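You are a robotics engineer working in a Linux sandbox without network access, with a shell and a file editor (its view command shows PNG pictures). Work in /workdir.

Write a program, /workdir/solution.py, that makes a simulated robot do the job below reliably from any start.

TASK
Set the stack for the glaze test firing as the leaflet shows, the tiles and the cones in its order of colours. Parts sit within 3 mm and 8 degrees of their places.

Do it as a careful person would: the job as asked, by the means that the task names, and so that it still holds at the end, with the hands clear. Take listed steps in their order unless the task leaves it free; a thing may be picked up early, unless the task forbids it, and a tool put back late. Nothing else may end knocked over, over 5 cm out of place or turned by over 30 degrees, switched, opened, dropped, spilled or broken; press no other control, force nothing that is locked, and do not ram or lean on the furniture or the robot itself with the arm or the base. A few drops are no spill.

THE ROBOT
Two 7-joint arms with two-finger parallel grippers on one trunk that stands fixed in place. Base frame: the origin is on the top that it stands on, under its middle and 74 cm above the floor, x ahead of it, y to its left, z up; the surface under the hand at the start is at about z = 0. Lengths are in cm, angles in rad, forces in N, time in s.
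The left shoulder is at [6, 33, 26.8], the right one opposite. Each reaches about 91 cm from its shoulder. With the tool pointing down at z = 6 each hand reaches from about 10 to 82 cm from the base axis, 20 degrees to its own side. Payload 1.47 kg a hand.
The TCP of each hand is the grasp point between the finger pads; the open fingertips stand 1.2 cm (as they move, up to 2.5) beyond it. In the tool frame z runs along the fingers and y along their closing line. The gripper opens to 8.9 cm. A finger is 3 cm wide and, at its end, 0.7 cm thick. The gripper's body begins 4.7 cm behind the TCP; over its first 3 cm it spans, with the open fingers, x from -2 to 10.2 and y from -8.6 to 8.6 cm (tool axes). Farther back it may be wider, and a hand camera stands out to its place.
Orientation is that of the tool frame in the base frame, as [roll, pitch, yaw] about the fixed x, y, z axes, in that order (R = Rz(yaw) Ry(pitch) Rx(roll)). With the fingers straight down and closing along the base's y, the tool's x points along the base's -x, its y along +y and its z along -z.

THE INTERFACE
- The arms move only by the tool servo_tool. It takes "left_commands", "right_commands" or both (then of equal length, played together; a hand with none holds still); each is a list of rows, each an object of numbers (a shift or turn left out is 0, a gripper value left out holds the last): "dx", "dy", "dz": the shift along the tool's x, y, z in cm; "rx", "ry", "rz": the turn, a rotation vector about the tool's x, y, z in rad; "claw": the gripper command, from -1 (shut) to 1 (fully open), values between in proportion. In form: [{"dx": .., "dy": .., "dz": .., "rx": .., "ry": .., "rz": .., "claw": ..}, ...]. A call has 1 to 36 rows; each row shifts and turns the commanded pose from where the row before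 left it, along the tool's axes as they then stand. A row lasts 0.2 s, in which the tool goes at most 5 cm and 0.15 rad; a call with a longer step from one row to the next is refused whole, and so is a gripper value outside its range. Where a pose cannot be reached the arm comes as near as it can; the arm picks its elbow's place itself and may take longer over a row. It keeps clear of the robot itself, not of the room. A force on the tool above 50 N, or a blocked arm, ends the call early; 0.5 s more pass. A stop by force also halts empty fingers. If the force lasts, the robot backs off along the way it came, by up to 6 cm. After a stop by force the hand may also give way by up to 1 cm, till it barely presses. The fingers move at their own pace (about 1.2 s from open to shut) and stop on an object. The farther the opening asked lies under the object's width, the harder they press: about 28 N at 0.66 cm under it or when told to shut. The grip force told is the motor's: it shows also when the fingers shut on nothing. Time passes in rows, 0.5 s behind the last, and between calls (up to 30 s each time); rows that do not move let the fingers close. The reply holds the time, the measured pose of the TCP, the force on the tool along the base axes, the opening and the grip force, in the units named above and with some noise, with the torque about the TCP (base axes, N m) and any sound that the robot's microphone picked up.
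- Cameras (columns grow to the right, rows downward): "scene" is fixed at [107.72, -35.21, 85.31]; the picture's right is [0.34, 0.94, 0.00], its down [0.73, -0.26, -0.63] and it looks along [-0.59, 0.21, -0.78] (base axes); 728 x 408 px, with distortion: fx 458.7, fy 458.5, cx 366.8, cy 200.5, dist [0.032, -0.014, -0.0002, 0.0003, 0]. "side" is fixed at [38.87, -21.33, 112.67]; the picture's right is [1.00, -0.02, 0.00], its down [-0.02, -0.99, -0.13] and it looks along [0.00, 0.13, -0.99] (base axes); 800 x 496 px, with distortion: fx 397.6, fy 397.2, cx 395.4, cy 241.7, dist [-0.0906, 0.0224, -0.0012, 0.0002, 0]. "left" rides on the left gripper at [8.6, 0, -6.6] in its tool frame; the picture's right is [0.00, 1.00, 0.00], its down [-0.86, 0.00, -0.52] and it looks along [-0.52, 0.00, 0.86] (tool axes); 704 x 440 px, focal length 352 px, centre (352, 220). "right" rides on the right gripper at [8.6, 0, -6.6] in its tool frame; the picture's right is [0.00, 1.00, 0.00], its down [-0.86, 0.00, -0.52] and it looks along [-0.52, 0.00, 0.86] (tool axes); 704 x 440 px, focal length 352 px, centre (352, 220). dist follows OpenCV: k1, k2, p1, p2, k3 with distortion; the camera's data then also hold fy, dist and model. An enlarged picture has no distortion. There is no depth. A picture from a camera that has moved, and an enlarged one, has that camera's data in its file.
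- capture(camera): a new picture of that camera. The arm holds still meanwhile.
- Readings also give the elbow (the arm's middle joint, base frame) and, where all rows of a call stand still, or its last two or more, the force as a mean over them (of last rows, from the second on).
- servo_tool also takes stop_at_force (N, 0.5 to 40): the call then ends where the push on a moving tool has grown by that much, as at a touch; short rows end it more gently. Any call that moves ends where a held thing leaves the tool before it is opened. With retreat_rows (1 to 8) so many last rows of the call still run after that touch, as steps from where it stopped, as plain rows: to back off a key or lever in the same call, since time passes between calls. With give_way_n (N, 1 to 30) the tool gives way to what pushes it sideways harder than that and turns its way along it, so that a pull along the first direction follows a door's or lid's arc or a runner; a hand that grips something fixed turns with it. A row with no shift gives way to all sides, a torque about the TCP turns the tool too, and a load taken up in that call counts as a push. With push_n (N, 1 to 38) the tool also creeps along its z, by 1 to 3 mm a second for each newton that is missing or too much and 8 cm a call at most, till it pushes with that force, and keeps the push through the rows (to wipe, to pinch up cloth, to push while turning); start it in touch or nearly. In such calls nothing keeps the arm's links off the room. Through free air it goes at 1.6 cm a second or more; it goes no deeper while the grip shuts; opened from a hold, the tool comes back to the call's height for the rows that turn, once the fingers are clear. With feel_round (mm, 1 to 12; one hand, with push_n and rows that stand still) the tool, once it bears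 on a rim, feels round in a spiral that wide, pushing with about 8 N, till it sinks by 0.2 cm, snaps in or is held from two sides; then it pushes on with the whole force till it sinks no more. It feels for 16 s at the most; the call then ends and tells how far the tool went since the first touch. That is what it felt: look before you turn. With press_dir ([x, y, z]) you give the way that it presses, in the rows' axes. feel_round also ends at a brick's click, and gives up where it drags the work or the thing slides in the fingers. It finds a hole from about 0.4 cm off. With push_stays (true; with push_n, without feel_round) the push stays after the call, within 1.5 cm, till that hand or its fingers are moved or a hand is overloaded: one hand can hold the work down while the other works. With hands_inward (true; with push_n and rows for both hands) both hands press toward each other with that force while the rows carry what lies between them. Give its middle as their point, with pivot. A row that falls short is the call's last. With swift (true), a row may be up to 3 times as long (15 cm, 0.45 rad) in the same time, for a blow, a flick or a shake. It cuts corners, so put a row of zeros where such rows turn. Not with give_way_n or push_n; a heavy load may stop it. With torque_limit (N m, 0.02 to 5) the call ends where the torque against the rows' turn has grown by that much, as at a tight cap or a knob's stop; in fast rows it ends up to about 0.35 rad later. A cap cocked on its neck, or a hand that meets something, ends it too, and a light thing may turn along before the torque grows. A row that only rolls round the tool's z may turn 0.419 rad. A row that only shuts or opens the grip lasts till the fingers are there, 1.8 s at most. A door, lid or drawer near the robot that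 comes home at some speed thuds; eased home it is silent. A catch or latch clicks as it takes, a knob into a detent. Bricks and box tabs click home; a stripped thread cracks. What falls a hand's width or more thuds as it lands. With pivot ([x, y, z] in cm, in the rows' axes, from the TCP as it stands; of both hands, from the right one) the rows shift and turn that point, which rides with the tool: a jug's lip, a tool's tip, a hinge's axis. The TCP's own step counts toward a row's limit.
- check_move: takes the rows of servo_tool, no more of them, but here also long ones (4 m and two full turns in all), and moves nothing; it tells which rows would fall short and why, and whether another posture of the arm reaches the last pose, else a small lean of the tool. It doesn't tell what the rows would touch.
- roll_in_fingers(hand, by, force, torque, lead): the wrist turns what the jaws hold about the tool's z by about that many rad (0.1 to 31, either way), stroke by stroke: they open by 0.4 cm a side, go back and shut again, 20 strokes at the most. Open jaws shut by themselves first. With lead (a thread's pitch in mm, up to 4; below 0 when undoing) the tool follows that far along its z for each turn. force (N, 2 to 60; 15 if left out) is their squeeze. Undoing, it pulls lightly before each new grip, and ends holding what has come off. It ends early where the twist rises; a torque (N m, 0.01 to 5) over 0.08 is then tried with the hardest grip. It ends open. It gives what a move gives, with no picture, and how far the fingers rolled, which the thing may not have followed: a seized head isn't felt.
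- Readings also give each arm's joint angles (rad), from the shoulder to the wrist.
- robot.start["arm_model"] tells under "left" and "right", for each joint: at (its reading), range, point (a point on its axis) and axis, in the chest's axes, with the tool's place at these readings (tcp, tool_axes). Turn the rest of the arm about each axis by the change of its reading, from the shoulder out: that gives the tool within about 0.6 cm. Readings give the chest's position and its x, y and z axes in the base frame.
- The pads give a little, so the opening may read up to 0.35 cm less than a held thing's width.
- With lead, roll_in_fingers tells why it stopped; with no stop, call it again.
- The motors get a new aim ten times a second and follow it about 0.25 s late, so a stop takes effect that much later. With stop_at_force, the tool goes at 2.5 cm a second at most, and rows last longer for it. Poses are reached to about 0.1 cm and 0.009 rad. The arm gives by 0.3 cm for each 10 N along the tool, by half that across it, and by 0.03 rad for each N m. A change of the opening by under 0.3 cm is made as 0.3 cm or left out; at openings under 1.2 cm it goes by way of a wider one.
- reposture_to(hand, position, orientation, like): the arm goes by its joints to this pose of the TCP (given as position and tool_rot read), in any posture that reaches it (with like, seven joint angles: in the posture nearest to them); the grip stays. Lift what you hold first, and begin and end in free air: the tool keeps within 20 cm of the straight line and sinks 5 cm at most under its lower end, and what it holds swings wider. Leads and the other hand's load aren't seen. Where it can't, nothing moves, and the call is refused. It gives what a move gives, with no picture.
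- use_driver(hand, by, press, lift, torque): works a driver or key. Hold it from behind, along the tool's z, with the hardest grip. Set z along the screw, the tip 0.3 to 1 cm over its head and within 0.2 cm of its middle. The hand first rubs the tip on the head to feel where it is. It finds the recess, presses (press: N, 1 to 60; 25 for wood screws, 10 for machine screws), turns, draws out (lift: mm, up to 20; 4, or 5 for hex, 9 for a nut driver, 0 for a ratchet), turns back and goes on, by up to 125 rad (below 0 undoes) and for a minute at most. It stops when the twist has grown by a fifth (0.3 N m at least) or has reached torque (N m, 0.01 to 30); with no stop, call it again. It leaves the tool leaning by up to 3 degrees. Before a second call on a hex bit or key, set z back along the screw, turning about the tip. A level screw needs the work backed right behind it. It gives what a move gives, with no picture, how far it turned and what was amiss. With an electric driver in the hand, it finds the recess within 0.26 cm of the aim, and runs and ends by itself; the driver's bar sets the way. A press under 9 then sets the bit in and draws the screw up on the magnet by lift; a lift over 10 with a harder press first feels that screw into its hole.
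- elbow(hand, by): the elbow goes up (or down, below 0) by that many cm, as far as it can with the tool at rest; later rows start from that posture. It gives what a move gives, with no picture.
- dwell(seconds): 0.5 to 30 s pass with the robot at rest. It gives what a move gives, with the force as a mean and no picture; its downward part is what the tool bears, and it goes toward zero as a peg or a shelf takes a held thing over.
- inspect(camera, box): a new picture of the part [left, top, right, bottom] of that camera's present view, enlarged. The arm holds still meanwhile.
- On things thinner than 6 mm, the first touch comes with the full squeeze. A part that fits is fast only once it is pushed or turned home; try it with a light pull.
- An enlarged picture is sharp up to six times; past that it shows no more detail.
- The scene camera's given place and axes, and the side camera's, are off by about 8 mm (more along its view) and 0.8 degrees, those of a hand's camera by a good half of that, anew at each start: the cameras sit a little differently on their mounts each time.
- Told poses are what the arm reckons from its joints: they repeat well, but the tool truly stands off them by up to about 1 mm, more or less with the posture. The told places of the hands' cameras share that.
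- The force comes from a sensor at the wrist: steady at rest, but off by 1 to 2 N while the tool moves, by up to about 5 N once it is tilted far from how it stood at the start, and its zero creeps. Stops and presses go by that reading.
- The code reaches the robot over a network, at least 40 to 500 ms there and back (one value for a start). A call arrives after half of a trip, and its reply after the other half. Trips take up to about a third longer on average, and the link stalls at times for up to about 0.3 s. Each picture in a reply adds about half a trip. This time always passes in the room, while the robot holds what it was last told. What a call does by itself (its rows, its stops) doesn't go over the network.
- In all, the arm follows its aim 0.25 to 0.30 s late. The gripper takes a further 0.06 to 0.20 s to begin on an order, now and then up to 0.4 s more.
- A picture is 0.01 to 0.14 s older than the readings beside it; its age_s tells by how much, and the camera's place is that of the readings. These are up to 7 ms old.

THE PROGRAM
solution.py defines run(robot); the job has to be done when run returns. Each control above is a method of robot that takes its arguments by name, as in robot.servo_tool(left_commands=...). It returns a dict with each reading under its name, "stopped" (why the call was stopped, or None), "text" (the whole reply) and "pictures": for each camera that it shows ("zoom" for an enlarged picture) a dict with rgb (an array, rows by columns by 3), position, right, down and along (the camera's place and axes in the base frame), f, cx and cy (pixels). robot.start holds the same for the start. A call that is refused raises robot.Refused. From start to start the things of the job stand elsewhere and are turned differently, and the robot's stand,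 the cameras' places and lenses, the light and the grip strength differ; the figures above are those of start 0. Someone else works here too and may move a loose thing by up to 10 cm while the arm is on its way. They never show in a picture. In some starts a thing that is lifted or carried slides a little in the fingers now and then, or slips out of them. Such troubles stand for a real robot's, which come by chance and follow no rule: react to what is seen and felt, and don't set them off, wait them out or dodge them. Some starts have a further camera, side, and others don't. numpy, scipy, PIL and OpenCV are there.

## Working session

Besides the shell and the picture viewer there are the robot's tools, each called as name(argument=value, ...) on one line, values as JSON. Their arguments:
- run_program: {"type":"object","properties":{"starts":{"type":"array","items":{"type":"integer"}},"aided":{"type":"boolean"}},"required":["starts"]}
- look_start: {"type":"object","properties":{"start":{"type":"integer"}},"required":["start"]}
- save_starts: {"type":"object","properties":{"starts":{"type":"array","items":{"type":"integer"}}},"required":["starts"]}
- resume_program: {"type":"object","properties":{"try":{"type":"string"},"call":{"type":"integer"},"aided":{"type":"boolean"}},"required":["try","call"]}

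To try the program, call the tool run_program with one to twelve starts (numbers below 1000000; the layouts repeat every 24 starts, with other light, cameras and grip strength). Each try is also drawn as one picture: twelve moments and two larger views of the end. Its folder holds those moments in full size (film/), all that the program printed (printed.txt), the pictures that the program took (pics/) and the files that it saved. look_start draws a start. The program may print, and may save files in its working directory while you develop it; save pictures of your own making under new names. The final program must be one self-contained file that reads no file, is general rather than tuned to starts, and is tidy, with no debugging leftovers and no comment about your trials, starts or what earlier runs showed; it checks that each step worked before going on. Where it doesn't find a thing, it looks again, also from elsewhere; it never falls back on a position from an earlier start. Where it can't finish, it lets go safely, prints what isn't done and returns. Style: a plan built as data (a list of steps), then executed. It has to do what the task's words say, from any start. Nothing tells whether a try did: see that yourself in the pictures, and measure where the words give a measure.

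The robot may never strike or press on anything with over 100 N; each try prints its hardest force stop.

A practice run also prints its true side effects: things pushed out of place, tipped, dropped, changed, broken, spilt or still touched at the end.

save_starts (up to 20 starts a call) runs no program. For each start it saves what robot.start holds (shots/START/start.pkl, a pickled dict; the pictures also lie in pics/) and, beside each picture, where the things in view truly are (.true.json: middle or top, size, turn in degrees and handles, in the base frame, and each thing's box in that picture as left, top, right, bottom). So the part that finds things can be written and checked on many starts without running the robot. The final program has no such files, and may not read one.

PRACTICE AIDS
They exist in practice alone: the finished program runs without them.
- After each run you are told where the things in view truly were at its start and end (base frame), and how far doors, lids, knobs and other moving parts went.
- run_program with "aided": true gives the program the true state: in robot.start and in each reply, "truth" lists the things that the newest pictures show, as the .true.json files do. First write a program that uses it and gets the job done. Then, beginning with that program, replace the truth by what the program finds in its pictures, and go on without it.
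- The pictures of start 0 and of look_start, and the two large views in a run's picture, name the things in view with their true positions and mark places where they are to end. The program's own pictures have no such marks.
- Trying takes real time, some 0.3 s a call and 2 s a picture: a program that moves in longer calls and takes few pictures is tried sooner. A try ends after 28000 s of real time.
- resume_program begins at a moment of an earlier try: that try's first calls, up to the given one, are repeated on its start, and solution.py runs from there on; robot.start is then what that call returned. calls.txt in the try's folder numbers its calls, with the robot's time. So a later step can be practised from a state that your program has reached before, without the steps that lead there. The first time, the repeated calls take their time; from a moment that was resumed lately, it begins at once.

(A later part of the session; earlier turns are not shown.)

View /workdir/tmp/a.png

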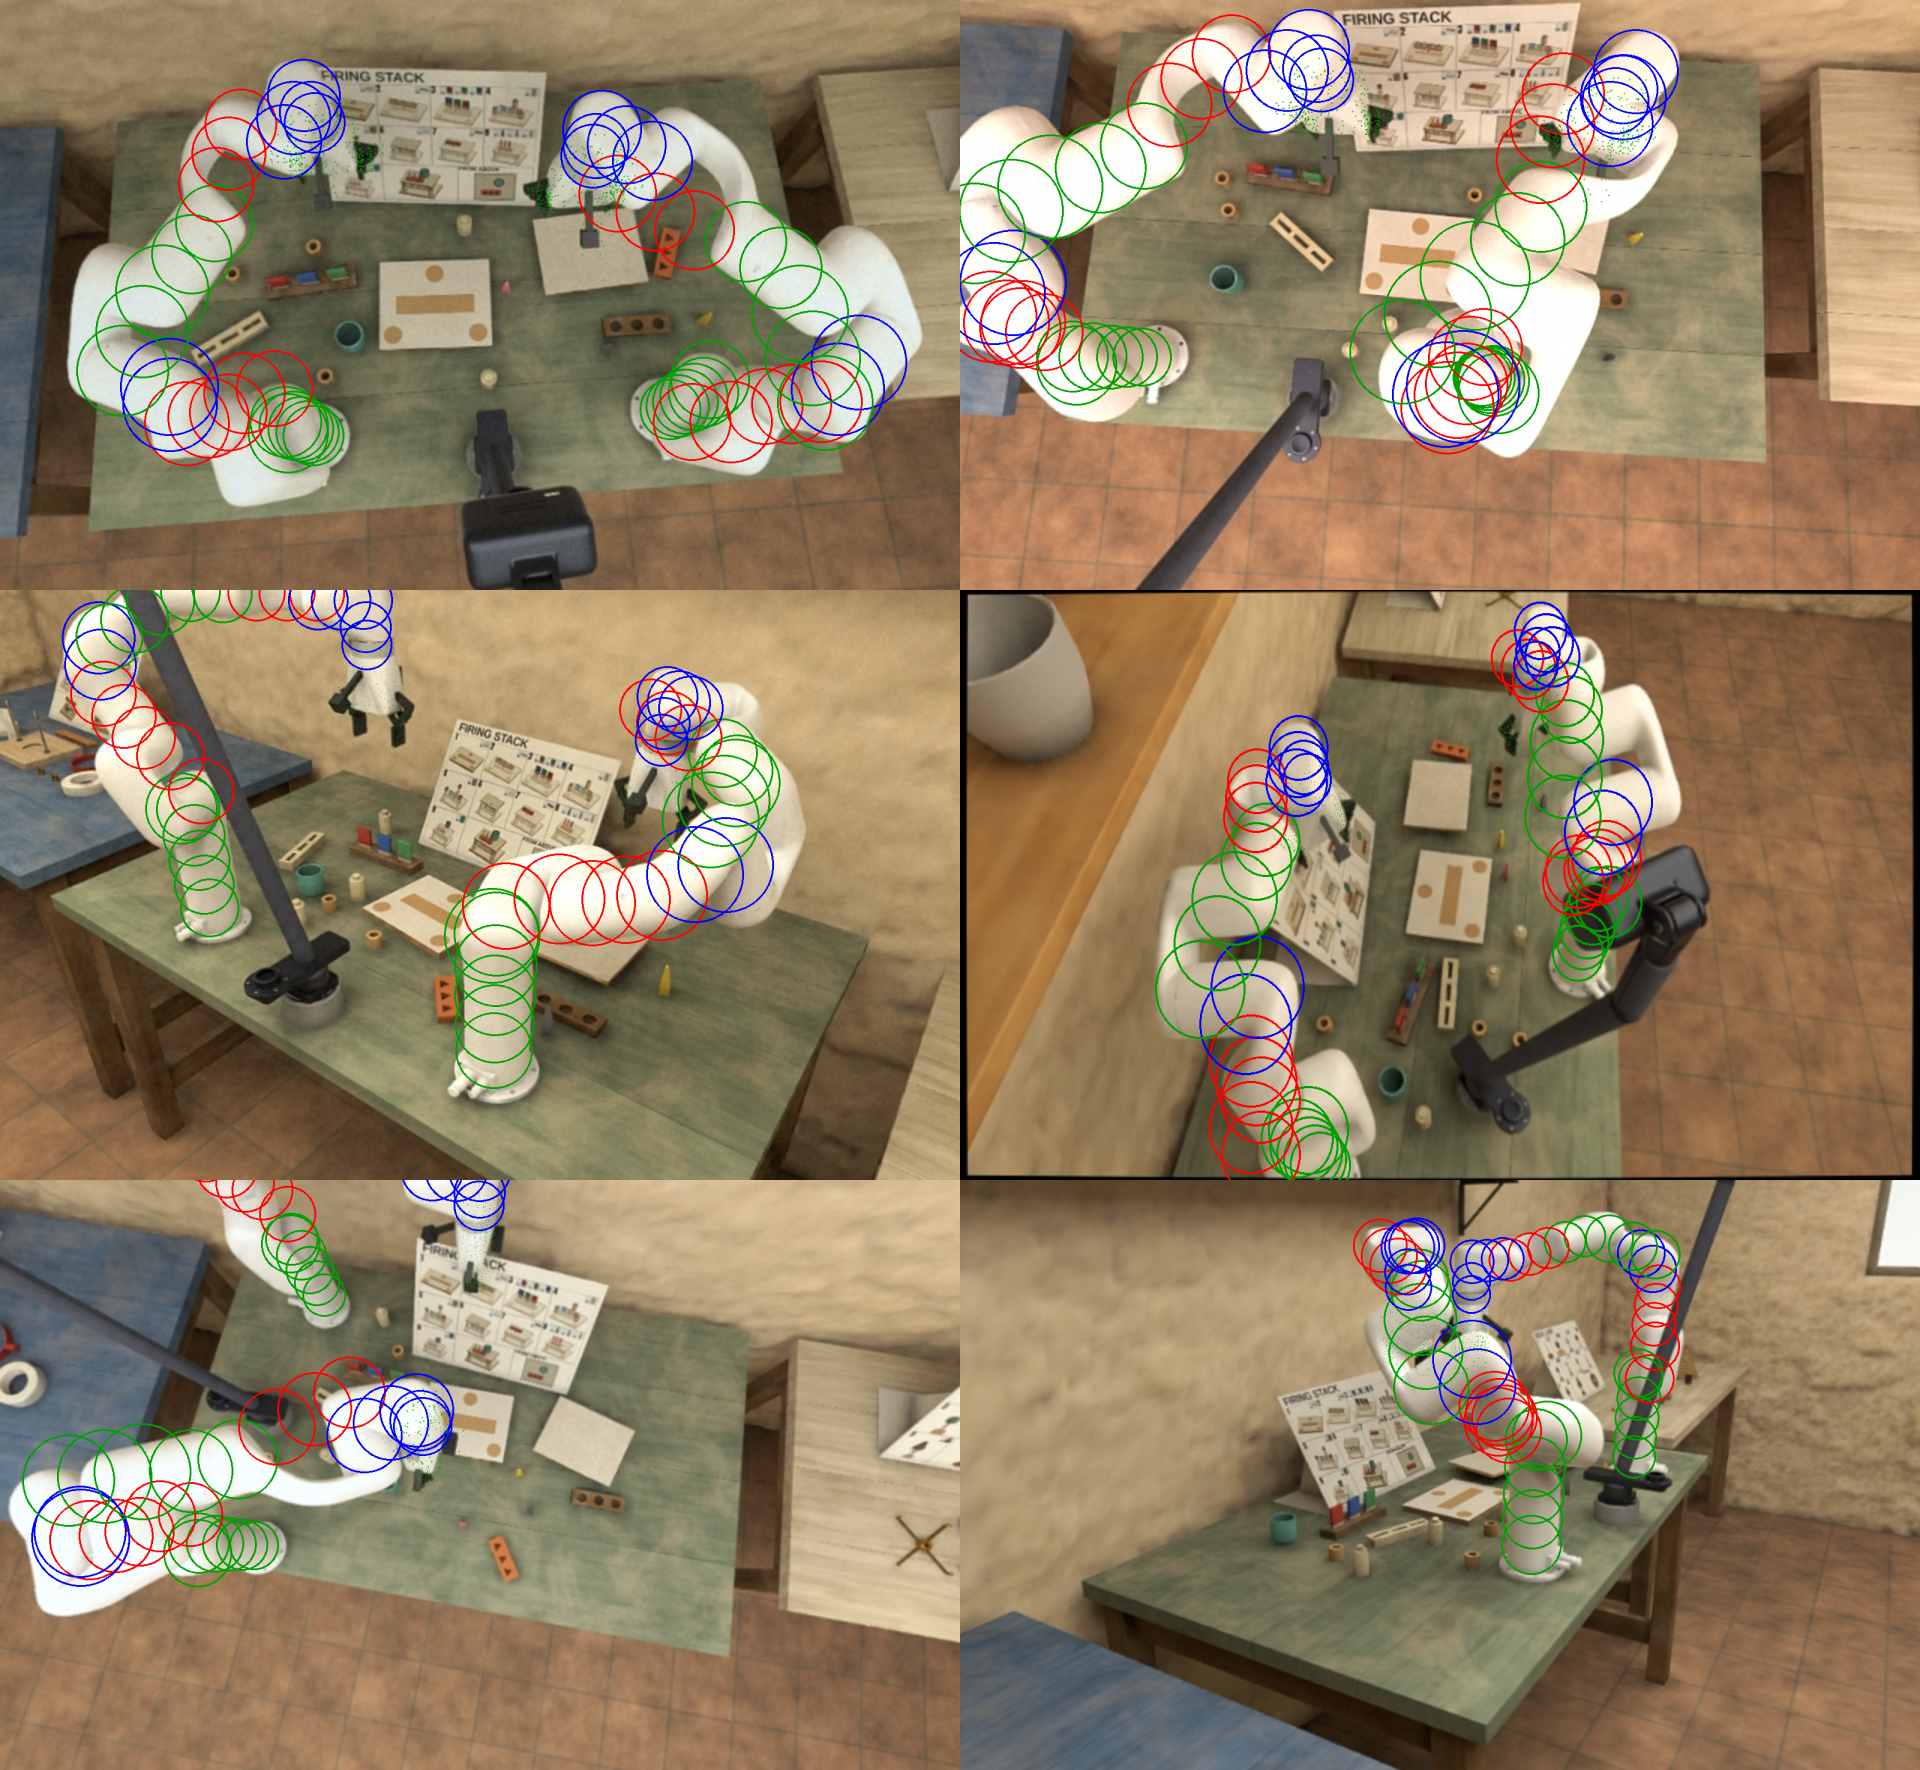

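```bash
cd /workdir && ls -la . src tmp runs shots | head -120
```

```text
.:
total 44
drwxr-xr-x  8 agent agent 4096 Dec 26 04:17 .
drwxr-xr-x 22 root  root  4096 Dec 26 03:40 ..
drwxr-xr-x  2 agent agent 4096 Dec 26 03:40 pics
drwxr-xr-x 19 agent agent 4096 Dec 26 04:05 runs
drwxr-xr-x 26 agent agent 4096 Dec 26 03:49 shots
-rw-r--r--  1 agent agent 6901 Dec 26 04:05 solution.py
drwxr-xr-x  2 agent agent 4096 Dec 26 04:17 src
drwxr-xr-x  3 agent agent 4096 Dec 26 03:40 start0
drwxr-xr-x  2 agent agent 4096 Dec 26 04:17 tmp

runs:
total 76
drwxr-xr-x 19 agent agent 4096 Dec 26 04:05 .
drwxr-xr-x  8 agent agent 4096 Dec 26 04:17 ..
drwxr-xr-x  4 agent agent 4096 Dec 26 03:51 003_start18
drwxr-xr-x  4 agent agent 4096 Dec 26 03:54 004_start0
drwxr-xr-x  4 agent agent 4096 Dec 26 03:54 004_start1
drwxr-xr-x  4 agent agent 4096 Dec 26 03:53 004_start10
drwxr-xr-x  4 agent agent 4096 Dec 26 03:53 004_start13
drwxr-xr-x  4 agent agent 4096 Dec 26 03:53 004_start14
drwxr-xr-x  4 agent agent 4096 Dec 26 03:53 004_start16
drwxr-xr-x  4 agent agent 4096 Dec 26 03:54 004_start17
drwxr-xr-x  4 agent agent 4096 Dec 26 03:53 004_start2
drwxr-xr-x  4 agent agent 4096 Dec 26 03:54 004_start20
drwxr-xr-x  4 agent agent 4096 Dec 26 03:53 004_start4
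drwxr-xr-x  4 agent agent 4096 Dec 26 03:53 004_start8
drwxr-xr-x  4 agent agent 4096 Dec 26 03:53 004_start9
drwxr-xr-x  4 agent agent 4096 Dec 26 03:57 005_start0
drwxr-xr-x  4 agent agent 4096 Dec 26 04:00 006_start0
drwxr-xr-x  4 agent agent 4096 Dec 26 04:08 007_start2
drwxr-xr-x  4 agent agent 4096 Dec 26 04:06 007_start6

shots:
total 104
drwxr-xr-x 26 agent agent 4096 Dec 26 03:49 .
drwxr-xr-x  8 agent agent 4096 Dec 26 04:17 ..
drwxr-xr-x  3 agent agent 4096 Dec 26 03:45 0
drwxr-xr-x  3 agent agent 4096 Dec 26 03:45 1
drwxr-xr-x  3 agent agent 4096 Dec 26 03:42 10
drwxr-xr-x  3 agent agent 4096 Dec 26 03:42 11
drwxr-xr-x  3 agent agent 4096 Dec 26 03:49 12
drwxr-xr-x  3 agent agent 4096 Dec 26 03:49 13
drwxr-xr-x  3 agent agent 4096 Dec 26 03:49 14
drwxr-xr-x  3 agent agent 4096 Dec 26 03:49 15
drwxr-xr-x  3 agent agent 4096 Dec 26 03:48 16
drwxr-xr-x  3 agent agent 4096 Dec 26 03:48 17
drwxr-xr-x  3 agent agent 4096 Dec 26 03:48 18
drwxr-xr-x  3 agent agent 4096 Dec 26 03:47 19
drwxr-xr-x  3 agent agent 4096 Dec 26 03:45 2
drwxr-xr-x  3 agent agent 4096 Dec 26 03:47 20
drwxr-xr-x  3 agent agent 4096 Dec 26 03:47 21
drwxr-xr-x  3 agent agent 4096 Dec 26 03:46 22
drwxr-xr-x  3 agent agent 4096 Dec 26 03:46 23
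drwxr-xr-x  3 agent agent 4096 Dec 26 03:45 3
drwxr-xr-x  3 agent agent 4096 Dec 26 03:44 4
drwxr-xr-x  3 agent agent 4096 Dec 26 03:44 5
drwxr-xr-x  3 agent agent 4096 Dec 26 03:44 6
drwxr-xr-x  3 agent agent 4096 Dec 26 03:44 7
drwxr-xr-x  3 agent agent 4096 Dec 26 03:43 8
drwxr-xr-x  3 agent agent 4096 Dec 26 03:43 9

src:
total 28
drwxr-xr-x 2 agent agent 4096 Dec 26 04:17 .
drwxr-xr-x 8 agent agent 4096 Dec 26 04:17 ..
-rw-r--r-- 1 agent agent  755 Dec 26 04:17 00_head.py
-rw-r--r-- 1 agent agent 4228 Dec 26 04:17 10_geometry.py
-rw-r--r-- 1 agent agent 8048 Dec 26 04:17 20_arm.py

tmp:
total 39596
drwxr-xr-x 2 agent agent    4096 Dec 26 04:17 .
drwxr-xr-x 8 agent agent    4096 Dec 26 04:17 ..
-rw-r--r-- 1 agent agent 4550427 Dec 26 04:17 a.png
-rw-r--r-- 1 agent agent 2614999 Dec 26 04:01 b.png
-rw-r--r-- 1 agent agent    4455 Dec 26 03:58 base.py
-rw-r--r-- 1 agent agent    2738 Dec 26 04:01 m1.py
-rw-r--r-- 1 agent agent    1552 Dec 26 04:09 m2.py
-rw-r--r-- 1 agent agent    1889 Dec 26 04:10 m3.py
-rw-r--r-- 1 agent agent 4124942 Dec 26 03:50 m_left_0.png
-rw-r--r-- 1 agent agent 4155372 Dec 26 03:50 m_left_1.png
-rw-r--r-- 1 agent agent 3825071 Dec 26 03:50 m_right_0.png
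-rw-r--r-- 1 agent agent 3549459 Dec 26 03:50 m_right_1.png
-rw-r--r-- 1 agent agent 4527464 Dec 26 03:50 m_scene_0.png
-rw-r--r-- 1 agent agent 4349587 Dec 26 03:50 m_scene_1.png
-rw-r--r-- 1 agent agent 4461515 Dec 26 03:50 m_side_0.png
-rw-r--r-- 1 agent agent 4314404 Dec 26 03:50 m_side_1.png
-rw-r--r-- 1 agent agent    1039 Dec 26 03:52 mkprobe.py
-rw-r--r-- 1 agent agent     414 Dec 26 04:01 mo.py
-rw-r--r-- 1 agent agent     647 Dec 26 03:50 mont.py
-rw-r--r-- 1 agent agent    2446 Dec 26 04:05 p.py
-rw-r--r-- 1 agent agent    1441 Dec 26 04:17 t1.py
-rw-r--r-- 1 agent agent    1067 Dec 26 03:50 tr.py
```

```bash
cd /workdir && cat src/00_head.py src/10_geometry.py src/20_arm.py && cat tmp/t1.py tmp/tr.py tmp/mo.py tmp/base.py
```

```text
"""Sets the stack for the glaze test firing, as the leaflet shows it.

The hand cameras survey the table and are calibrated on the marked shelf. Each part is
then found again from close by, gripped, measured in the fingers, set down under a force
guard and checked in a last picture. Lengths are in cm, angles in rad; a pose is a 4 x 4
matrix in the base frame.
"""
import itertools
from collections import namedtuple

import cv2
import numpy as np
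from scipy.ndimage import gaussian_filter1d
from scipy.optimize import least_squares
from scipy.sparse.csgraph import dijkstra
from scipy.spatial import ConvexHull
from scipy.spatial.transform import Rotation

HANDS = ("left", "right")


class Trouble(Exception):
    """A step did not go as planned."""


# ---------------------------------------------------------------------------- geometry

def spin(axis, angle):
    """Rotation matrices about the x (0), y (1) or z (2) axis, for an array of angles."""
    angle = np.asarray(angle, float)
    i, j = (axis + 1) % 3, (axis + 2) % 3
    matrix = np.zeros(angle.shape + (3, 3))
    matrix[..., axis, axis] = 1
    matrix[..., i, i] = matrix[..., j, j] = np.cos(angle)
    matrix[..., j, i] = np.sin(angle)
    matrix[..., i, j] = -matrix[..., j, i]
    return matrix


def frame(rotation=np.eye(3), position=(0, 0, 0)):
    """Poses from rotations and positions."""
    rotation, position = np.asarray(rotation, float), np.asarray(position, float)
    pose = np.zeros(np.broadcast_shapes(rotation.shape[:-2], position.shape[:-1]) + (4, 4))
    pose[..., :3, :3], pose[..., :3, 3], pose[..., 3, 3] = rotation, position, 1
    return pose


def at(x=0.0, y=0.0, z=0.0, yaw=0.0):
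    """An upright pose."""
    return frame(spin(2, yaw), (x, y, z))


def twist(six):
    """The pose for a shift and a rotation vector."""
    return frame(cv2.Rodrigues(np.array(six[3:], float))[0], six[:3])


def inverse(pose):
    return np.linalg.inv(pose)


def apply(pose, points):
    """Points (n, 3) carried by poses (..., 4, 4), as (..., n, 3)."""
    return points @ np.swapaxes(pose[..., :3, :3], -1, -2) + pose[..., None, :3, 3]


def rotation_vector(rotation):
    vectors = Rotation.from_matrix(rotation.reshape(-1, 3, 3)).as_rotvec()
    return vectors.reshape(rotation.shape[:-1])


def yaw_of(pose):
    return np.arctan2(pose[1, 0], pose[0, 0])


def wrap(angle, period=2 * np.pi):
    return (angle + period / 2) % period - period / 2


def length(vectors):
    return np.linalg.norm(vectors, axis=-1)


def gap(a, b):
    """The distance and the angle between poses."""
    trace = np.sum(a[..., :3, :3] * b[..., :3, :3], axis=(-1, -2))
    return length(a[..., :3, 3] - b[..., :3, 3]), np.arccos(np.clip((trace - 1) / 2, -1, 1))


def between(a, b, share):
    """The pose that share of the way from a to b."""
    turn = rotation_vector(np.swapaxes(a[..., :3, :3], -1, -2) @ b[..., :3, :3])
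    part = Rotation.from_rotvec(turn.reshape(-1, 3) * share).as_matrix()
    return frame(a[..., :3, :3] @ part.reshape(turn.shape + (3,)),
                 a[..., :3, 3] + share * (b[..., :3, 3] - a[..., :3, 3]))


def pointing(yaw, tilt=0.0, roll=0.0):
    """Tool axes, fingers down, the hand camera facing yaw; tilt swings the fingers that way."""
    return spin(2, yaw) @ spin(1, -np.asarray(tilt)) @ spin(0, roll) @ np.diag([-1.0, 1, -1])


def ring(radius, z, x=0.0, y=0.0, corners=32, start=0.0):
    angles = start + np.arange(corners) * 2 * np.pi / corners
    return np.c_[x + radius * np.cos(angles), y + radius * np.sin(angles), np.full(corners, z)]


def cylinder(radius, bottom, top, **shape):
    return np.vstack([ring(radius, bottom, **shape), ring(radius, top, **shape)])


def box(xs, ys, zs):
    return np.array(list(itertools.product(xs, ys, zs)), float)


def slab(size_x, size_y, zs, x=0.0):
    return box((x - size_x / 2, x + size_x / 2), (-size_y / 2, size_y / 2), zs)


class Solid:
    """A convex solid, kept as its corners and the planes of its faces."""

    def __init__(self, corners, planes=None):
        if planes is None:
            planes = np.unique(ConvexHull(corners).equations.round(5), axis=0)
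        self.corners, self.planes = corners, planes
        self.low, self.high = corners.min(0), corners.max(0)

    def moved(self, pose):
        return Solid(apply(pose, self.corners), self.planes @ inverse(pose))

    def distance(self, points):
        """How far the points lie outside (never too much), negative inside."""
        return (self.planes[:, :3] @ points.T + self.planes[:, 3:]).max(0)

    def hides(self, eye, points, grown=0.0):
        """Whether the line from the eye to each point passes through the solid."""
        near = (self.planes[:, :3] @ eye + self.planes[:, 3] - grown)[:, None]
        slope = self.planes[:, :3] @ (points - eye).T
        slope[np.abs(slope) < 1e-9] = 1e-9
        cross = -near / slope
        return np.where(slope < 0, cross, 0).max(0) < np.where(slope > 0, cross, 1).min(0).clip(max=1)


# --------------------------------------------------------------------------- the robot

FULL_OPENING = 8.9
# Spheres that cover an arm, as (link, from, to, radius, count) in the axes of each link.
ARM_SPHERES = [
    (1, (0, 0, -22), (0, 0, -1), 5.6, 5), (1, (0, -2, 0), (0, -2, 0), 6.2, 1),
    (2, (0, 5.5, 0), (0, 4.5, 8), 6.0, 2), (2, (0, 1.5, 13), (0, 0, 22), 5.4, 3),
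    (3, (2.5, 0, 26), (5.25, -2, 29.3), 5.8, 2),
    (4, (0, 5.5, 0), (-6, 2, 9), 5.6, 3), (4, (-7.75, 0, 14), (-7.75, 0, 19), 4.8, 2),
    (5, (0, 3, -10), (0, 5.5, 0), 4.8, 3),
    (6, (0, -1, 0), (-7.6, 0, 0.5), 5.0, 3), (6, (-7.6, 0, 5), (-7.6, 0, 8), 4.4, 2),
]


def fingertip_reach(width):
    """How far the fingertips stand beyond the TCP at an opening."""
    return np.sqrt(5.5 ** 2 - (width / 2 - 0.9) ** 2) - 3.0


def finger_solids(width):
    """Pad, finger and knuckle on either side, in tool axes."""
    tip, inner = fingertip_reach(width), width / 2
    elbow_y, elbow_z = inner + 5.25 - 0.1 * width, -3.4 - 0.4 * width
    shapes = [
        np.vstack([box((-1.6, 1.6), (inner, inner + 0.7), (tip,)),
                   box((-1.6, 1.6), (inner, inner + 1.3), (tip - 1.0, tip - 4.1))]),
        box((-1.6, 1.6), (inner + 0.5, inner + 2.0), (tip - 3.8, -4.8)),
        np.vstack([box((-0.7, 0.7), (inner + 1.5,), (tip - 4.0,)),
                   box((-0.7, 0.7), (elbow_y,), (elbow_z + 0.3, elbow_z - 0.5)),
                   box((-0.7, 0.7), (4.5,), (-5.0, elbow_z - 2.0))]),
    ]
    return [Solid(shape * (1, side, 1)) for shape in shapes for side in (1, -1)]


HAND_SOLIDS = [Solid(corners) for corners in (
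    np.vstack([slab(4.8, 9.8, (-4.8,)), slab(5.8, 10.4, (-9,)), slab(7.5, 8.8, (-15.6,))]),
    box((-5.8, -3.0), (-1.8, 1.8), (-8.2, -12.0)),
    np.vstack([box((7.5, 10.9), (-1.3, 1.3), (-6.6, -10.0)), box((3.0,), (-0.5, 0.5), (-12.8,))]),
    box((-1, 1), (-5.6, 5.6), (-15.6, -17.6)),
)]


def skin(solids, spacing):
    """Points about that far apart along all lines between the corners of the solids."""
    points = []
    for solid in solids:
        lines = [np.linspace(a, b, int(length(b - a) / spacing) + 2)
                 for a, b in itertools.combinations(solid.corners, 2)]
        inner = np.vstack(lines)
        inner = inner[solid.distance(inner) > -0.05]
        inner = np.vstack([solid.corners, inner])
        first = np.unique(np.floor(inner / spacing), axis=0, return_index=True)[1]
        points.append(inner[np.union1d(first, np.arange(len(solid.corners)))])
    return np.vstack(points)


HAND_SKIN = skin(HAND_SOLIDS, 2.4)


class Arm:
    """Kinematics of one arm. Its joints turn about z, y, z, y, z, y, z when it is upright."""

    def __init__(self, start, hand):
        model = start["arm_model"][hand]
        chest = np.array(start["chest axes"]).T
        points = np.array(model["point"]) @ chest.T + start["chest position"]
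        axes = np.array(model["axis"]) @ chest.T
        tool = frame(chest @ np.array(model["tool_axes"]).T,
                     chest @ model["tcp"] + start["chest position"])
        for joint in range(6, -1, -1):
            back = Rotation.from_rotvec(-model["at"][joint] * axes[joint]).as_matrix()
            undo = frame(back, points[joint] - back @ points[joint])
            points[joint:], axes[joint:] = apply(undo, points[joint:]), axes[joint:] @ back.T
            tool = undo @ tool
        self.sign = np.sign(axes.sum(1))
        self.limits = np.sort(np.array(model["range"]) * self.sign[:, None], axis=1)
        self.shoulder = points[1]
        self.upper, self.fore, self.wrist = (
            (b - a) * (1, 0, 1) for a, b in
            ((points[1], points[3]), (points[3], points[5]), (points[5], tool[:3, 3])))
        self.tool_axes = tool[:3, :3].round()
        self.links = np.concatenate([[s[0]] * s[4] for s in ARM_SPHERES])
        self.centres = np.vstack([np.linspace(s[1], s[2], s[4]) for s in ARM_SPHERES])
        self.radii = np.concatenate([[s[3]] * s[4] for s in ARM_SPHERES])

    def chain(self, q):
        """For postures (n, 7): the axes and origin of each link, and the tool's pose."""
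        turns = [spin(2, q[:, 0])]
        for joint in range(1, 7):
            turns.append(turns[-1] @ spin(1 if joint % 2 else 2, q[:, joint]))
        shoulder = np.broadcast_to(self.shoulder, (len(q), 3))
        elbow = shoulder + turns[2] @ self.upper
        wrist = elbow + turns[3] @ self.fore
        tcp = wrist + turns[5] @ self.wrist
        origins = np.stack([shoulder, shoulder, shoulder, elbow, wrist, wrist, tcp], 1)
        return np.stack(turns, 1), origins, frame(turns[6] @ self.tool_axes, tcp)

    def tool(self, q):
        return self.chain(np.atleast_2d(q))[2].reshape(np.shape(q)[:-1] + (4, 4))

    def spheres(self, q):
        """The centres of the covering spheres (n, m, 3), and the tool's pose."""
        turns, origins, tool = self.chain(q)
        link = self.links - 1
        return origins[:, link] + np.einsum("nmij,mj->nmi", turns[:, link], self.centres), tool

    def room_in_joints(self, q):
        return np.minimum(q - self.limits[:, 0], self.limits[:, 1] - q).min(-1)

    def postures(self, poses, samples=48):
        """Postures that reach the poses, for many angles of the last joint: (pose index, q)."""
        last = np.tile(np.linspace(*self.limits[6] * 0.97, samples), len(poses))
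        index = np.repeat(np.arange(len(poses)), samples)
        sixth = poses[index, :3, :3] @ self.tool_axes.T @ spin(2, -last)
        reach = poses[index, :3, 3] - sixth @ self.wrist - self.shoulder
        upper, fore = length(self.upper), length(self.fore)
        bend = (length(reach) ** 2 - upper ** 2 - fore ** 2) / (2 * upper * fore)
        index, last, sixth, reach, bend = (
            a[np.abs(bend) < 1] for a in (index, last, sixth, reach, bend))
        elbow = (np.arccos(bend) + np.arctan2(self.upper[0], self.upper[2])
                 - np.arctan2(self.fore[0], self.fore[2]))
        span = self.upper + spin(1, elbow) @ self.fore
        lean = np.arctan2(span[:, 0], span[:, 2])
        line = (spin(2, np.arctan2(reach[:, 1], reach[:, 0]))
                @ spin(1, np.arccos(reach[:, 2] / length(reach))))
        # The elbow swivels about that line until the forearm is square to the sixth axis.
        x, y, z = np.einsum("nji,nj->in", line, sixth[:, :, 1])
        ratio = -z / (np.tan(elbow - lean) * np.hypot(x, y) + 1e-12)
        found = []
        for side, flip in itertools.product((1, -1), repeat=2):
            swivel = np.arctan2(y, x) + side * np.arccos(ratio.clip(-1, 1))
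            third = line @ spin(2, swivel) @ spin(1, -lean)
            rest = np.swapaxes(third @ spin(1, elbow), 1, 2) @ sixth
            q = np.c_[np.arctan2(flip * third[:, 1, 2], flip * third[:, 0, 2]),
                      flip * np.arccos(third[:, 2, 2].clip(-1, 1)),
                      np.arctan2(flip * third[:, 2, 1], -flip * third[:, 2, 0]), elbow,
                      np.arctan2(-rest[:, 0, 1], rest[:, 1, 1]),
                      np.arctan2(-rest[:, 2, 0], rest[:, 2, 2]), last]
            good = (np.abs(ratio) < 1) & (self.room_in_joints(q) > 0.06)
            found.append((index[good], q[good]))
        return tuple(np.concatenate(column) for column in zip(*found))

    def follow(self, q, poses, rounds=3):
        """The postures after small steps to the poses with the least joint motion."""
        for _ in range(rounds):
            turns, origins, tool = self.chain(q)
            axes = np.stack([turns[:, j, :, 1 if j % 2 else 2] for j in range(7)], 1)
            jacobian = np.concatenate([np.cross(axes, tool[:, None, :3, 3] - origins), 20 * axes], 2)
            turn = np.cross(tool[:, :3, :3], poses[:, :3, :3], axis=1).sum(2) / 2
            error = np.concatenate([poses[:, :3, 3] - tool[:, :3, 3], 20 * turn], 1)
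            normal = np.swapaxes(jacobian, 1, 2) @ jacobian + 0.3 * np.eye(6)
            step = (jacobian @ np.linalg.solve(normal, error[..., None]))[..., 0]
            q = q + step.clip(-0.4, 0.4)
        return q


import pickle,time
exec(''.join(open(f'src/{n}.py').read() for n in('00_head','10_geometry','20_arm')))
import sys;sys.path.insert(0,'tmp')
from mo import mont
st=pickle.load(open('shots/0/start.pkl','rb'))
print(len(HAND_SKIN),len(skin(finger_solids(4),1.0)))
for h in HANDS:
    a=Arm(st,h);q=np.array(st[h+'_joint angles'])*a.sign;T=a.tool(q);print(T.round(2)[:3,3],st[h+'_position'],a.upper,a.fore,a.wrist)
    t=time.time();i,Q=a.postures(np.repeat(T[None],200,0));print(time.time()-t,len(Q)/200,np.abs(a.tool(Q)-T).max())
    print(np.abs(a.tool(a.follow(q[None],(at(2,1,-1,0.02)@T)[None]))-at(2,1,-1,0.02)@T).max())
ims=[]
for s,c in((20,'side'),(4,'side'),(1,'side'),(23,'scene'),(19,'side'),(22,'side')):
    st=pickle.load(open(f'shots/{s}/start.pkl','rb'));p=st['pictures'][c];im=p['rgb'][...,::-1].copy()
    K=np.array([[p['f'],0,p['cx']],[0,p['fy'],p['cy']],[0,0,1]]);im=cv2.undistort(im,K,p['dist']);im=cv2.resize(im,None,fx=2,fy=2)
    for h in HANDS:
        a=Arm(st,h);q=np.array(st[h+'_joint angles'])*a.sign;C,T=a.spheres(q[None])
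        for x,r,l in list(zip(C[0],a.radii,a.links))+[(x,.1,7) for x in apply(T[0],np.vstack([HAND_SKIN,skin(finger_solids(8.9),1.5)]))]:
            d=x-p['position'];z=d@p['along'];cv2.circle(im,(int(2*(p['cx']+p['f']*d@p['right']/z)),int(2*(p['cy']+p['f']*d@p['down']/z))),int(2*r*p['f']/z),[(255,0,0),(0,160,0),(0,0,255)][l%3],2 if l<7 else 1)
    ims.append(im)
mont(ims,2,(960,590))
import json,glob,pickle,numpy as np
def truth(s):
    out=[]
    for f in sorted(glob.glob(f'shots/{s}/pics/000_*.true.json')):
        for t in json.load(open(f))['things']:
            if not any(o['name']==t['name'] and o['centre']==t['centre'] for o in out): out.append(t)
    return out
if __name__=='__main__':
  for s in range(24):
    d=pickle.load(open(f'shots/{s}/start.pkl','rb'))
    print('==',s,'L',d['left_position'],d['left_tool_rot'],'R',d['right_position'],d['right_tool_rot'],'sh',d['arm_model']['left']['point'][0],d['chest position'],'scene',d['pictures']['scene']['position'],'side',d['pictures']['side']['position'])
    T=truth(s)
    print('   ',' | '.join(f"{''.join(w[:3] for w in t['name'].split()[:2])} {t['centre'][0]:.0f},{t['centre'][1]:.0f},{t['yaw']:.0f}" for t in sorted(T,key=lambda t:t['name'])))
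  S={}
  for s in range(24):
    for t in truth(s): S.setdefault(t['name'],set()).add((tuple(t['size']),tuple(t['foot_top_z']),t['tilt'],tuple(k for k in t if k not in('box',))))
  for k,v in S.items(): print(k,[(a[:3]) for a in v])
import cv2,numpy as np
def mont(ims,cols=2,size=(704,440),out='tmp/a.png',labels=None):
    ims=[cv2.resize(i,size,interpolation=cv2.INTER_AREA).copy() for i in ims]
    if labels:
        for i,l in zip(ims,labels): cv2.putText(i,str(l),(5,22),0,0.7,(0,0,255),2)
    while len(ims)%cols: ims.append(np.zeros_like(ims[0]))
    cv2.imwrite(out,np.vstack([np.hstack(ims[i:i+cols]) for i in range(0,len(ims),cols)]))
import numpy as np, cv2, time, math, pickle
from scipy.spatial.transform import Rotation as Rot
def rv(v): return cv2.Rodrigues(np.asarray(v,float))[0]
def logR(R): return Rot.from_matrix(R).as_rotvec()
def rpy(a): return Rot.from_euler('xyz',a).as_matrix()
def torpy(R): return Rot.from_matrix(R).as_euler('xyz').tolist()
def down(yaw=0,tilt=0,roll=0):
    # yaw: direction the camera looks toward; tilt: fingers lean forward
    return rv([0,0,yaw])@rv([0,-tilt,0])@rv([roll,0,0])@np.diag([-1.,1,-1])
class Arm:
    def __init__(s,start,side):
        m=start['arm_model'][side]; C=np.array(start['chest axes']).T; o=np.array(start['chest position'])
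        s.at=np.array(m['at']); s.lim=np.array(m['range']); s.P=np.array(m['point'])@C.T+o; s.A=np.array(m['axis'])@C.T
        s.A/=np.linalg.norm(s.A,axis=1)[:,None]
        s.tcp=C@np.array(m['tcp'])+o; s.R0=C@np.array(m['tool_axes']).T
    def fk(s,q):
        R=np.eye(3);t=np.zeros(3);P=[];A=[]
        for i in range(7):
            P.append(R@s.P[i]+t);A.append(R@s.A[i])
            Ri=rv(s.A[i]*(q[i]-s.at[i])); t=t+R@(s.P[i]-Ri@s.P[i]); R=R@Ri
        return R@s.tcp+t,R@s.R0,np.array(P),np.array(A)
    def ik(s,p,R,q,n=200):
        q=np.array(q,float)
        for _ in range(n):
            c,Rc,P,A=s.fk(q); e=np.r_[p-c,20*logR(R@Rc.T)]
            if np.linalg.norm(e)<1e-3: return q
            J=np.vstack([np.cross(A,c-P).T,20*A.T]); d=J.T@np.linalg.solve(J@J.T+1.0*np.eye(6),e)
            q=np.clip(q+d*min(1,0.3/np.abs(d).max()),s.lim[:,0]+.02,s.lim[:,1]-.02)
        return None
class Bot:
    def __init__(s,robot):
        s.r=robot; s.s=dict(robot.start); s.arm={h:Arm(robot.start,h) for h in('left','right')}
    def call(s,name,**k):
        t=time.time(); r=getattr(s.r,name)(**k); t0=s.s['t']; s.s.update(r)
        print(name,'real %.1f'%(time.time()-t),'sim %.1f'%(s.s['t']-t0),r.get('stopped'),list(r.get('pictures',{})))
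        return r
    def pose(s,h): return np.array(s.s[h+'_position']),rpy(s.s[h+'_tool_rot'])
    def q(s,h): return np.array(s.s[h+'_joint angles'])
    def move(s,h,p,R=None,claw=None,step=4.,**k):
        p0,R0=s.pose(h); R=R0 if R is None else R; p=np.array(p,float); w=logR(R0.T@R)
        n=max(1,int(np.ceil(max(np.linalg.norm(p-p0)/step,np.linalg.norm(w)/.13))))
        rows=[]
        for i in range(n):
            d=(R0@rv(w*i/n)).T@(p-p0)/n
            r=dict(zip(('dx','dy','dz','rx','ry','rz'),map(float,np.r_[d,w/n])))
            if claw is not None: r['claw']=claw
            rows.append(r)
        for i in range(0,n,36): r=s.call('servo_tool',**{h+'_commands':rows[i:i+36]},**k)
        p1,R1=s.pose(h); print('  err',(p1-p).round(2),logR(R1@R.T).round(3),'q',s.q(h))
        return r
    def go(s,h,p,R,like=None):
        k={} if like is None else dict(like=[float(a) for a in like])
        r=s.call('reposture_to',hand=h,position=[float(a) for a in p],orientation=torpy(R),**k)
        p1,R1=s.pose(h); print('  err',(p1-p).round(2),logR(R1@R.T).round(3),'q',s.q(h),'like',None if like is None else np.round(like,3))
        return r
    def zoom(s,cam,pic,P,half):
        d=np.array(P)-pic['position']; z=d@pic['along']; u=pic['cx']+pic['f']*(d@pic['right'])/z; v=pic['cy']+pic['f']*(d@pic['down'])/z
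        H,W=pic['rgb'].shape[:2]; a=half*pic['f']/z; b=a*H/W
        box=[int(max(0,u-a)),int(max(0,v-b)),int(min(W,u+a)),int(min(H,v+b))]
        return s.call('inspect',camera=cam,box=box)['pictures']['zoom']
    def solve(s,h,p,R,tries=30):
        a=s.arm[h]; rng=np.random.default_rng(0); best=None
        for i in range(tries):
            q0=s.q(h)+(rng.normal(size=7)*[.6,.3,.4,.3,.5,.4,1.8] if i else 0)
            q=a.ik(np.array(p,float),R,np.clip(q0,a.lim[:,0]+.1,a.lim[:,1]-.1),60)
            if q is None: continue
            c=np.abs(q-s.q(h)).sum()-0.1*a.fk(q)[2][3][2]
            if best is None or c<best[0]: best=(c,q)
        return None if best is None else best[1]
    def look(s,h,T,dist,yaw,pitch,half=None):
        # pitch: camera's angle off straight down
        R=down(yaw,pitch-0.543); al=R@np.array([-.517,0,.856]); c=np.array(T)-al*dist; p=c-R@np.array([8.6,0,-6.6])
        q=s.solve(h,p,R)
        if q is None: print('NO IK',T); return
        try: s.go(h,p,R,q)
        except s.r.Refused as e: print('REFUSED',e); return
        s.call('dwell',seconds=0.5)
        pic=s.call('capture',camera=h)['pictures'][h]
        if half: return s.zoom(h,pic,T,half)
        return pic
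```

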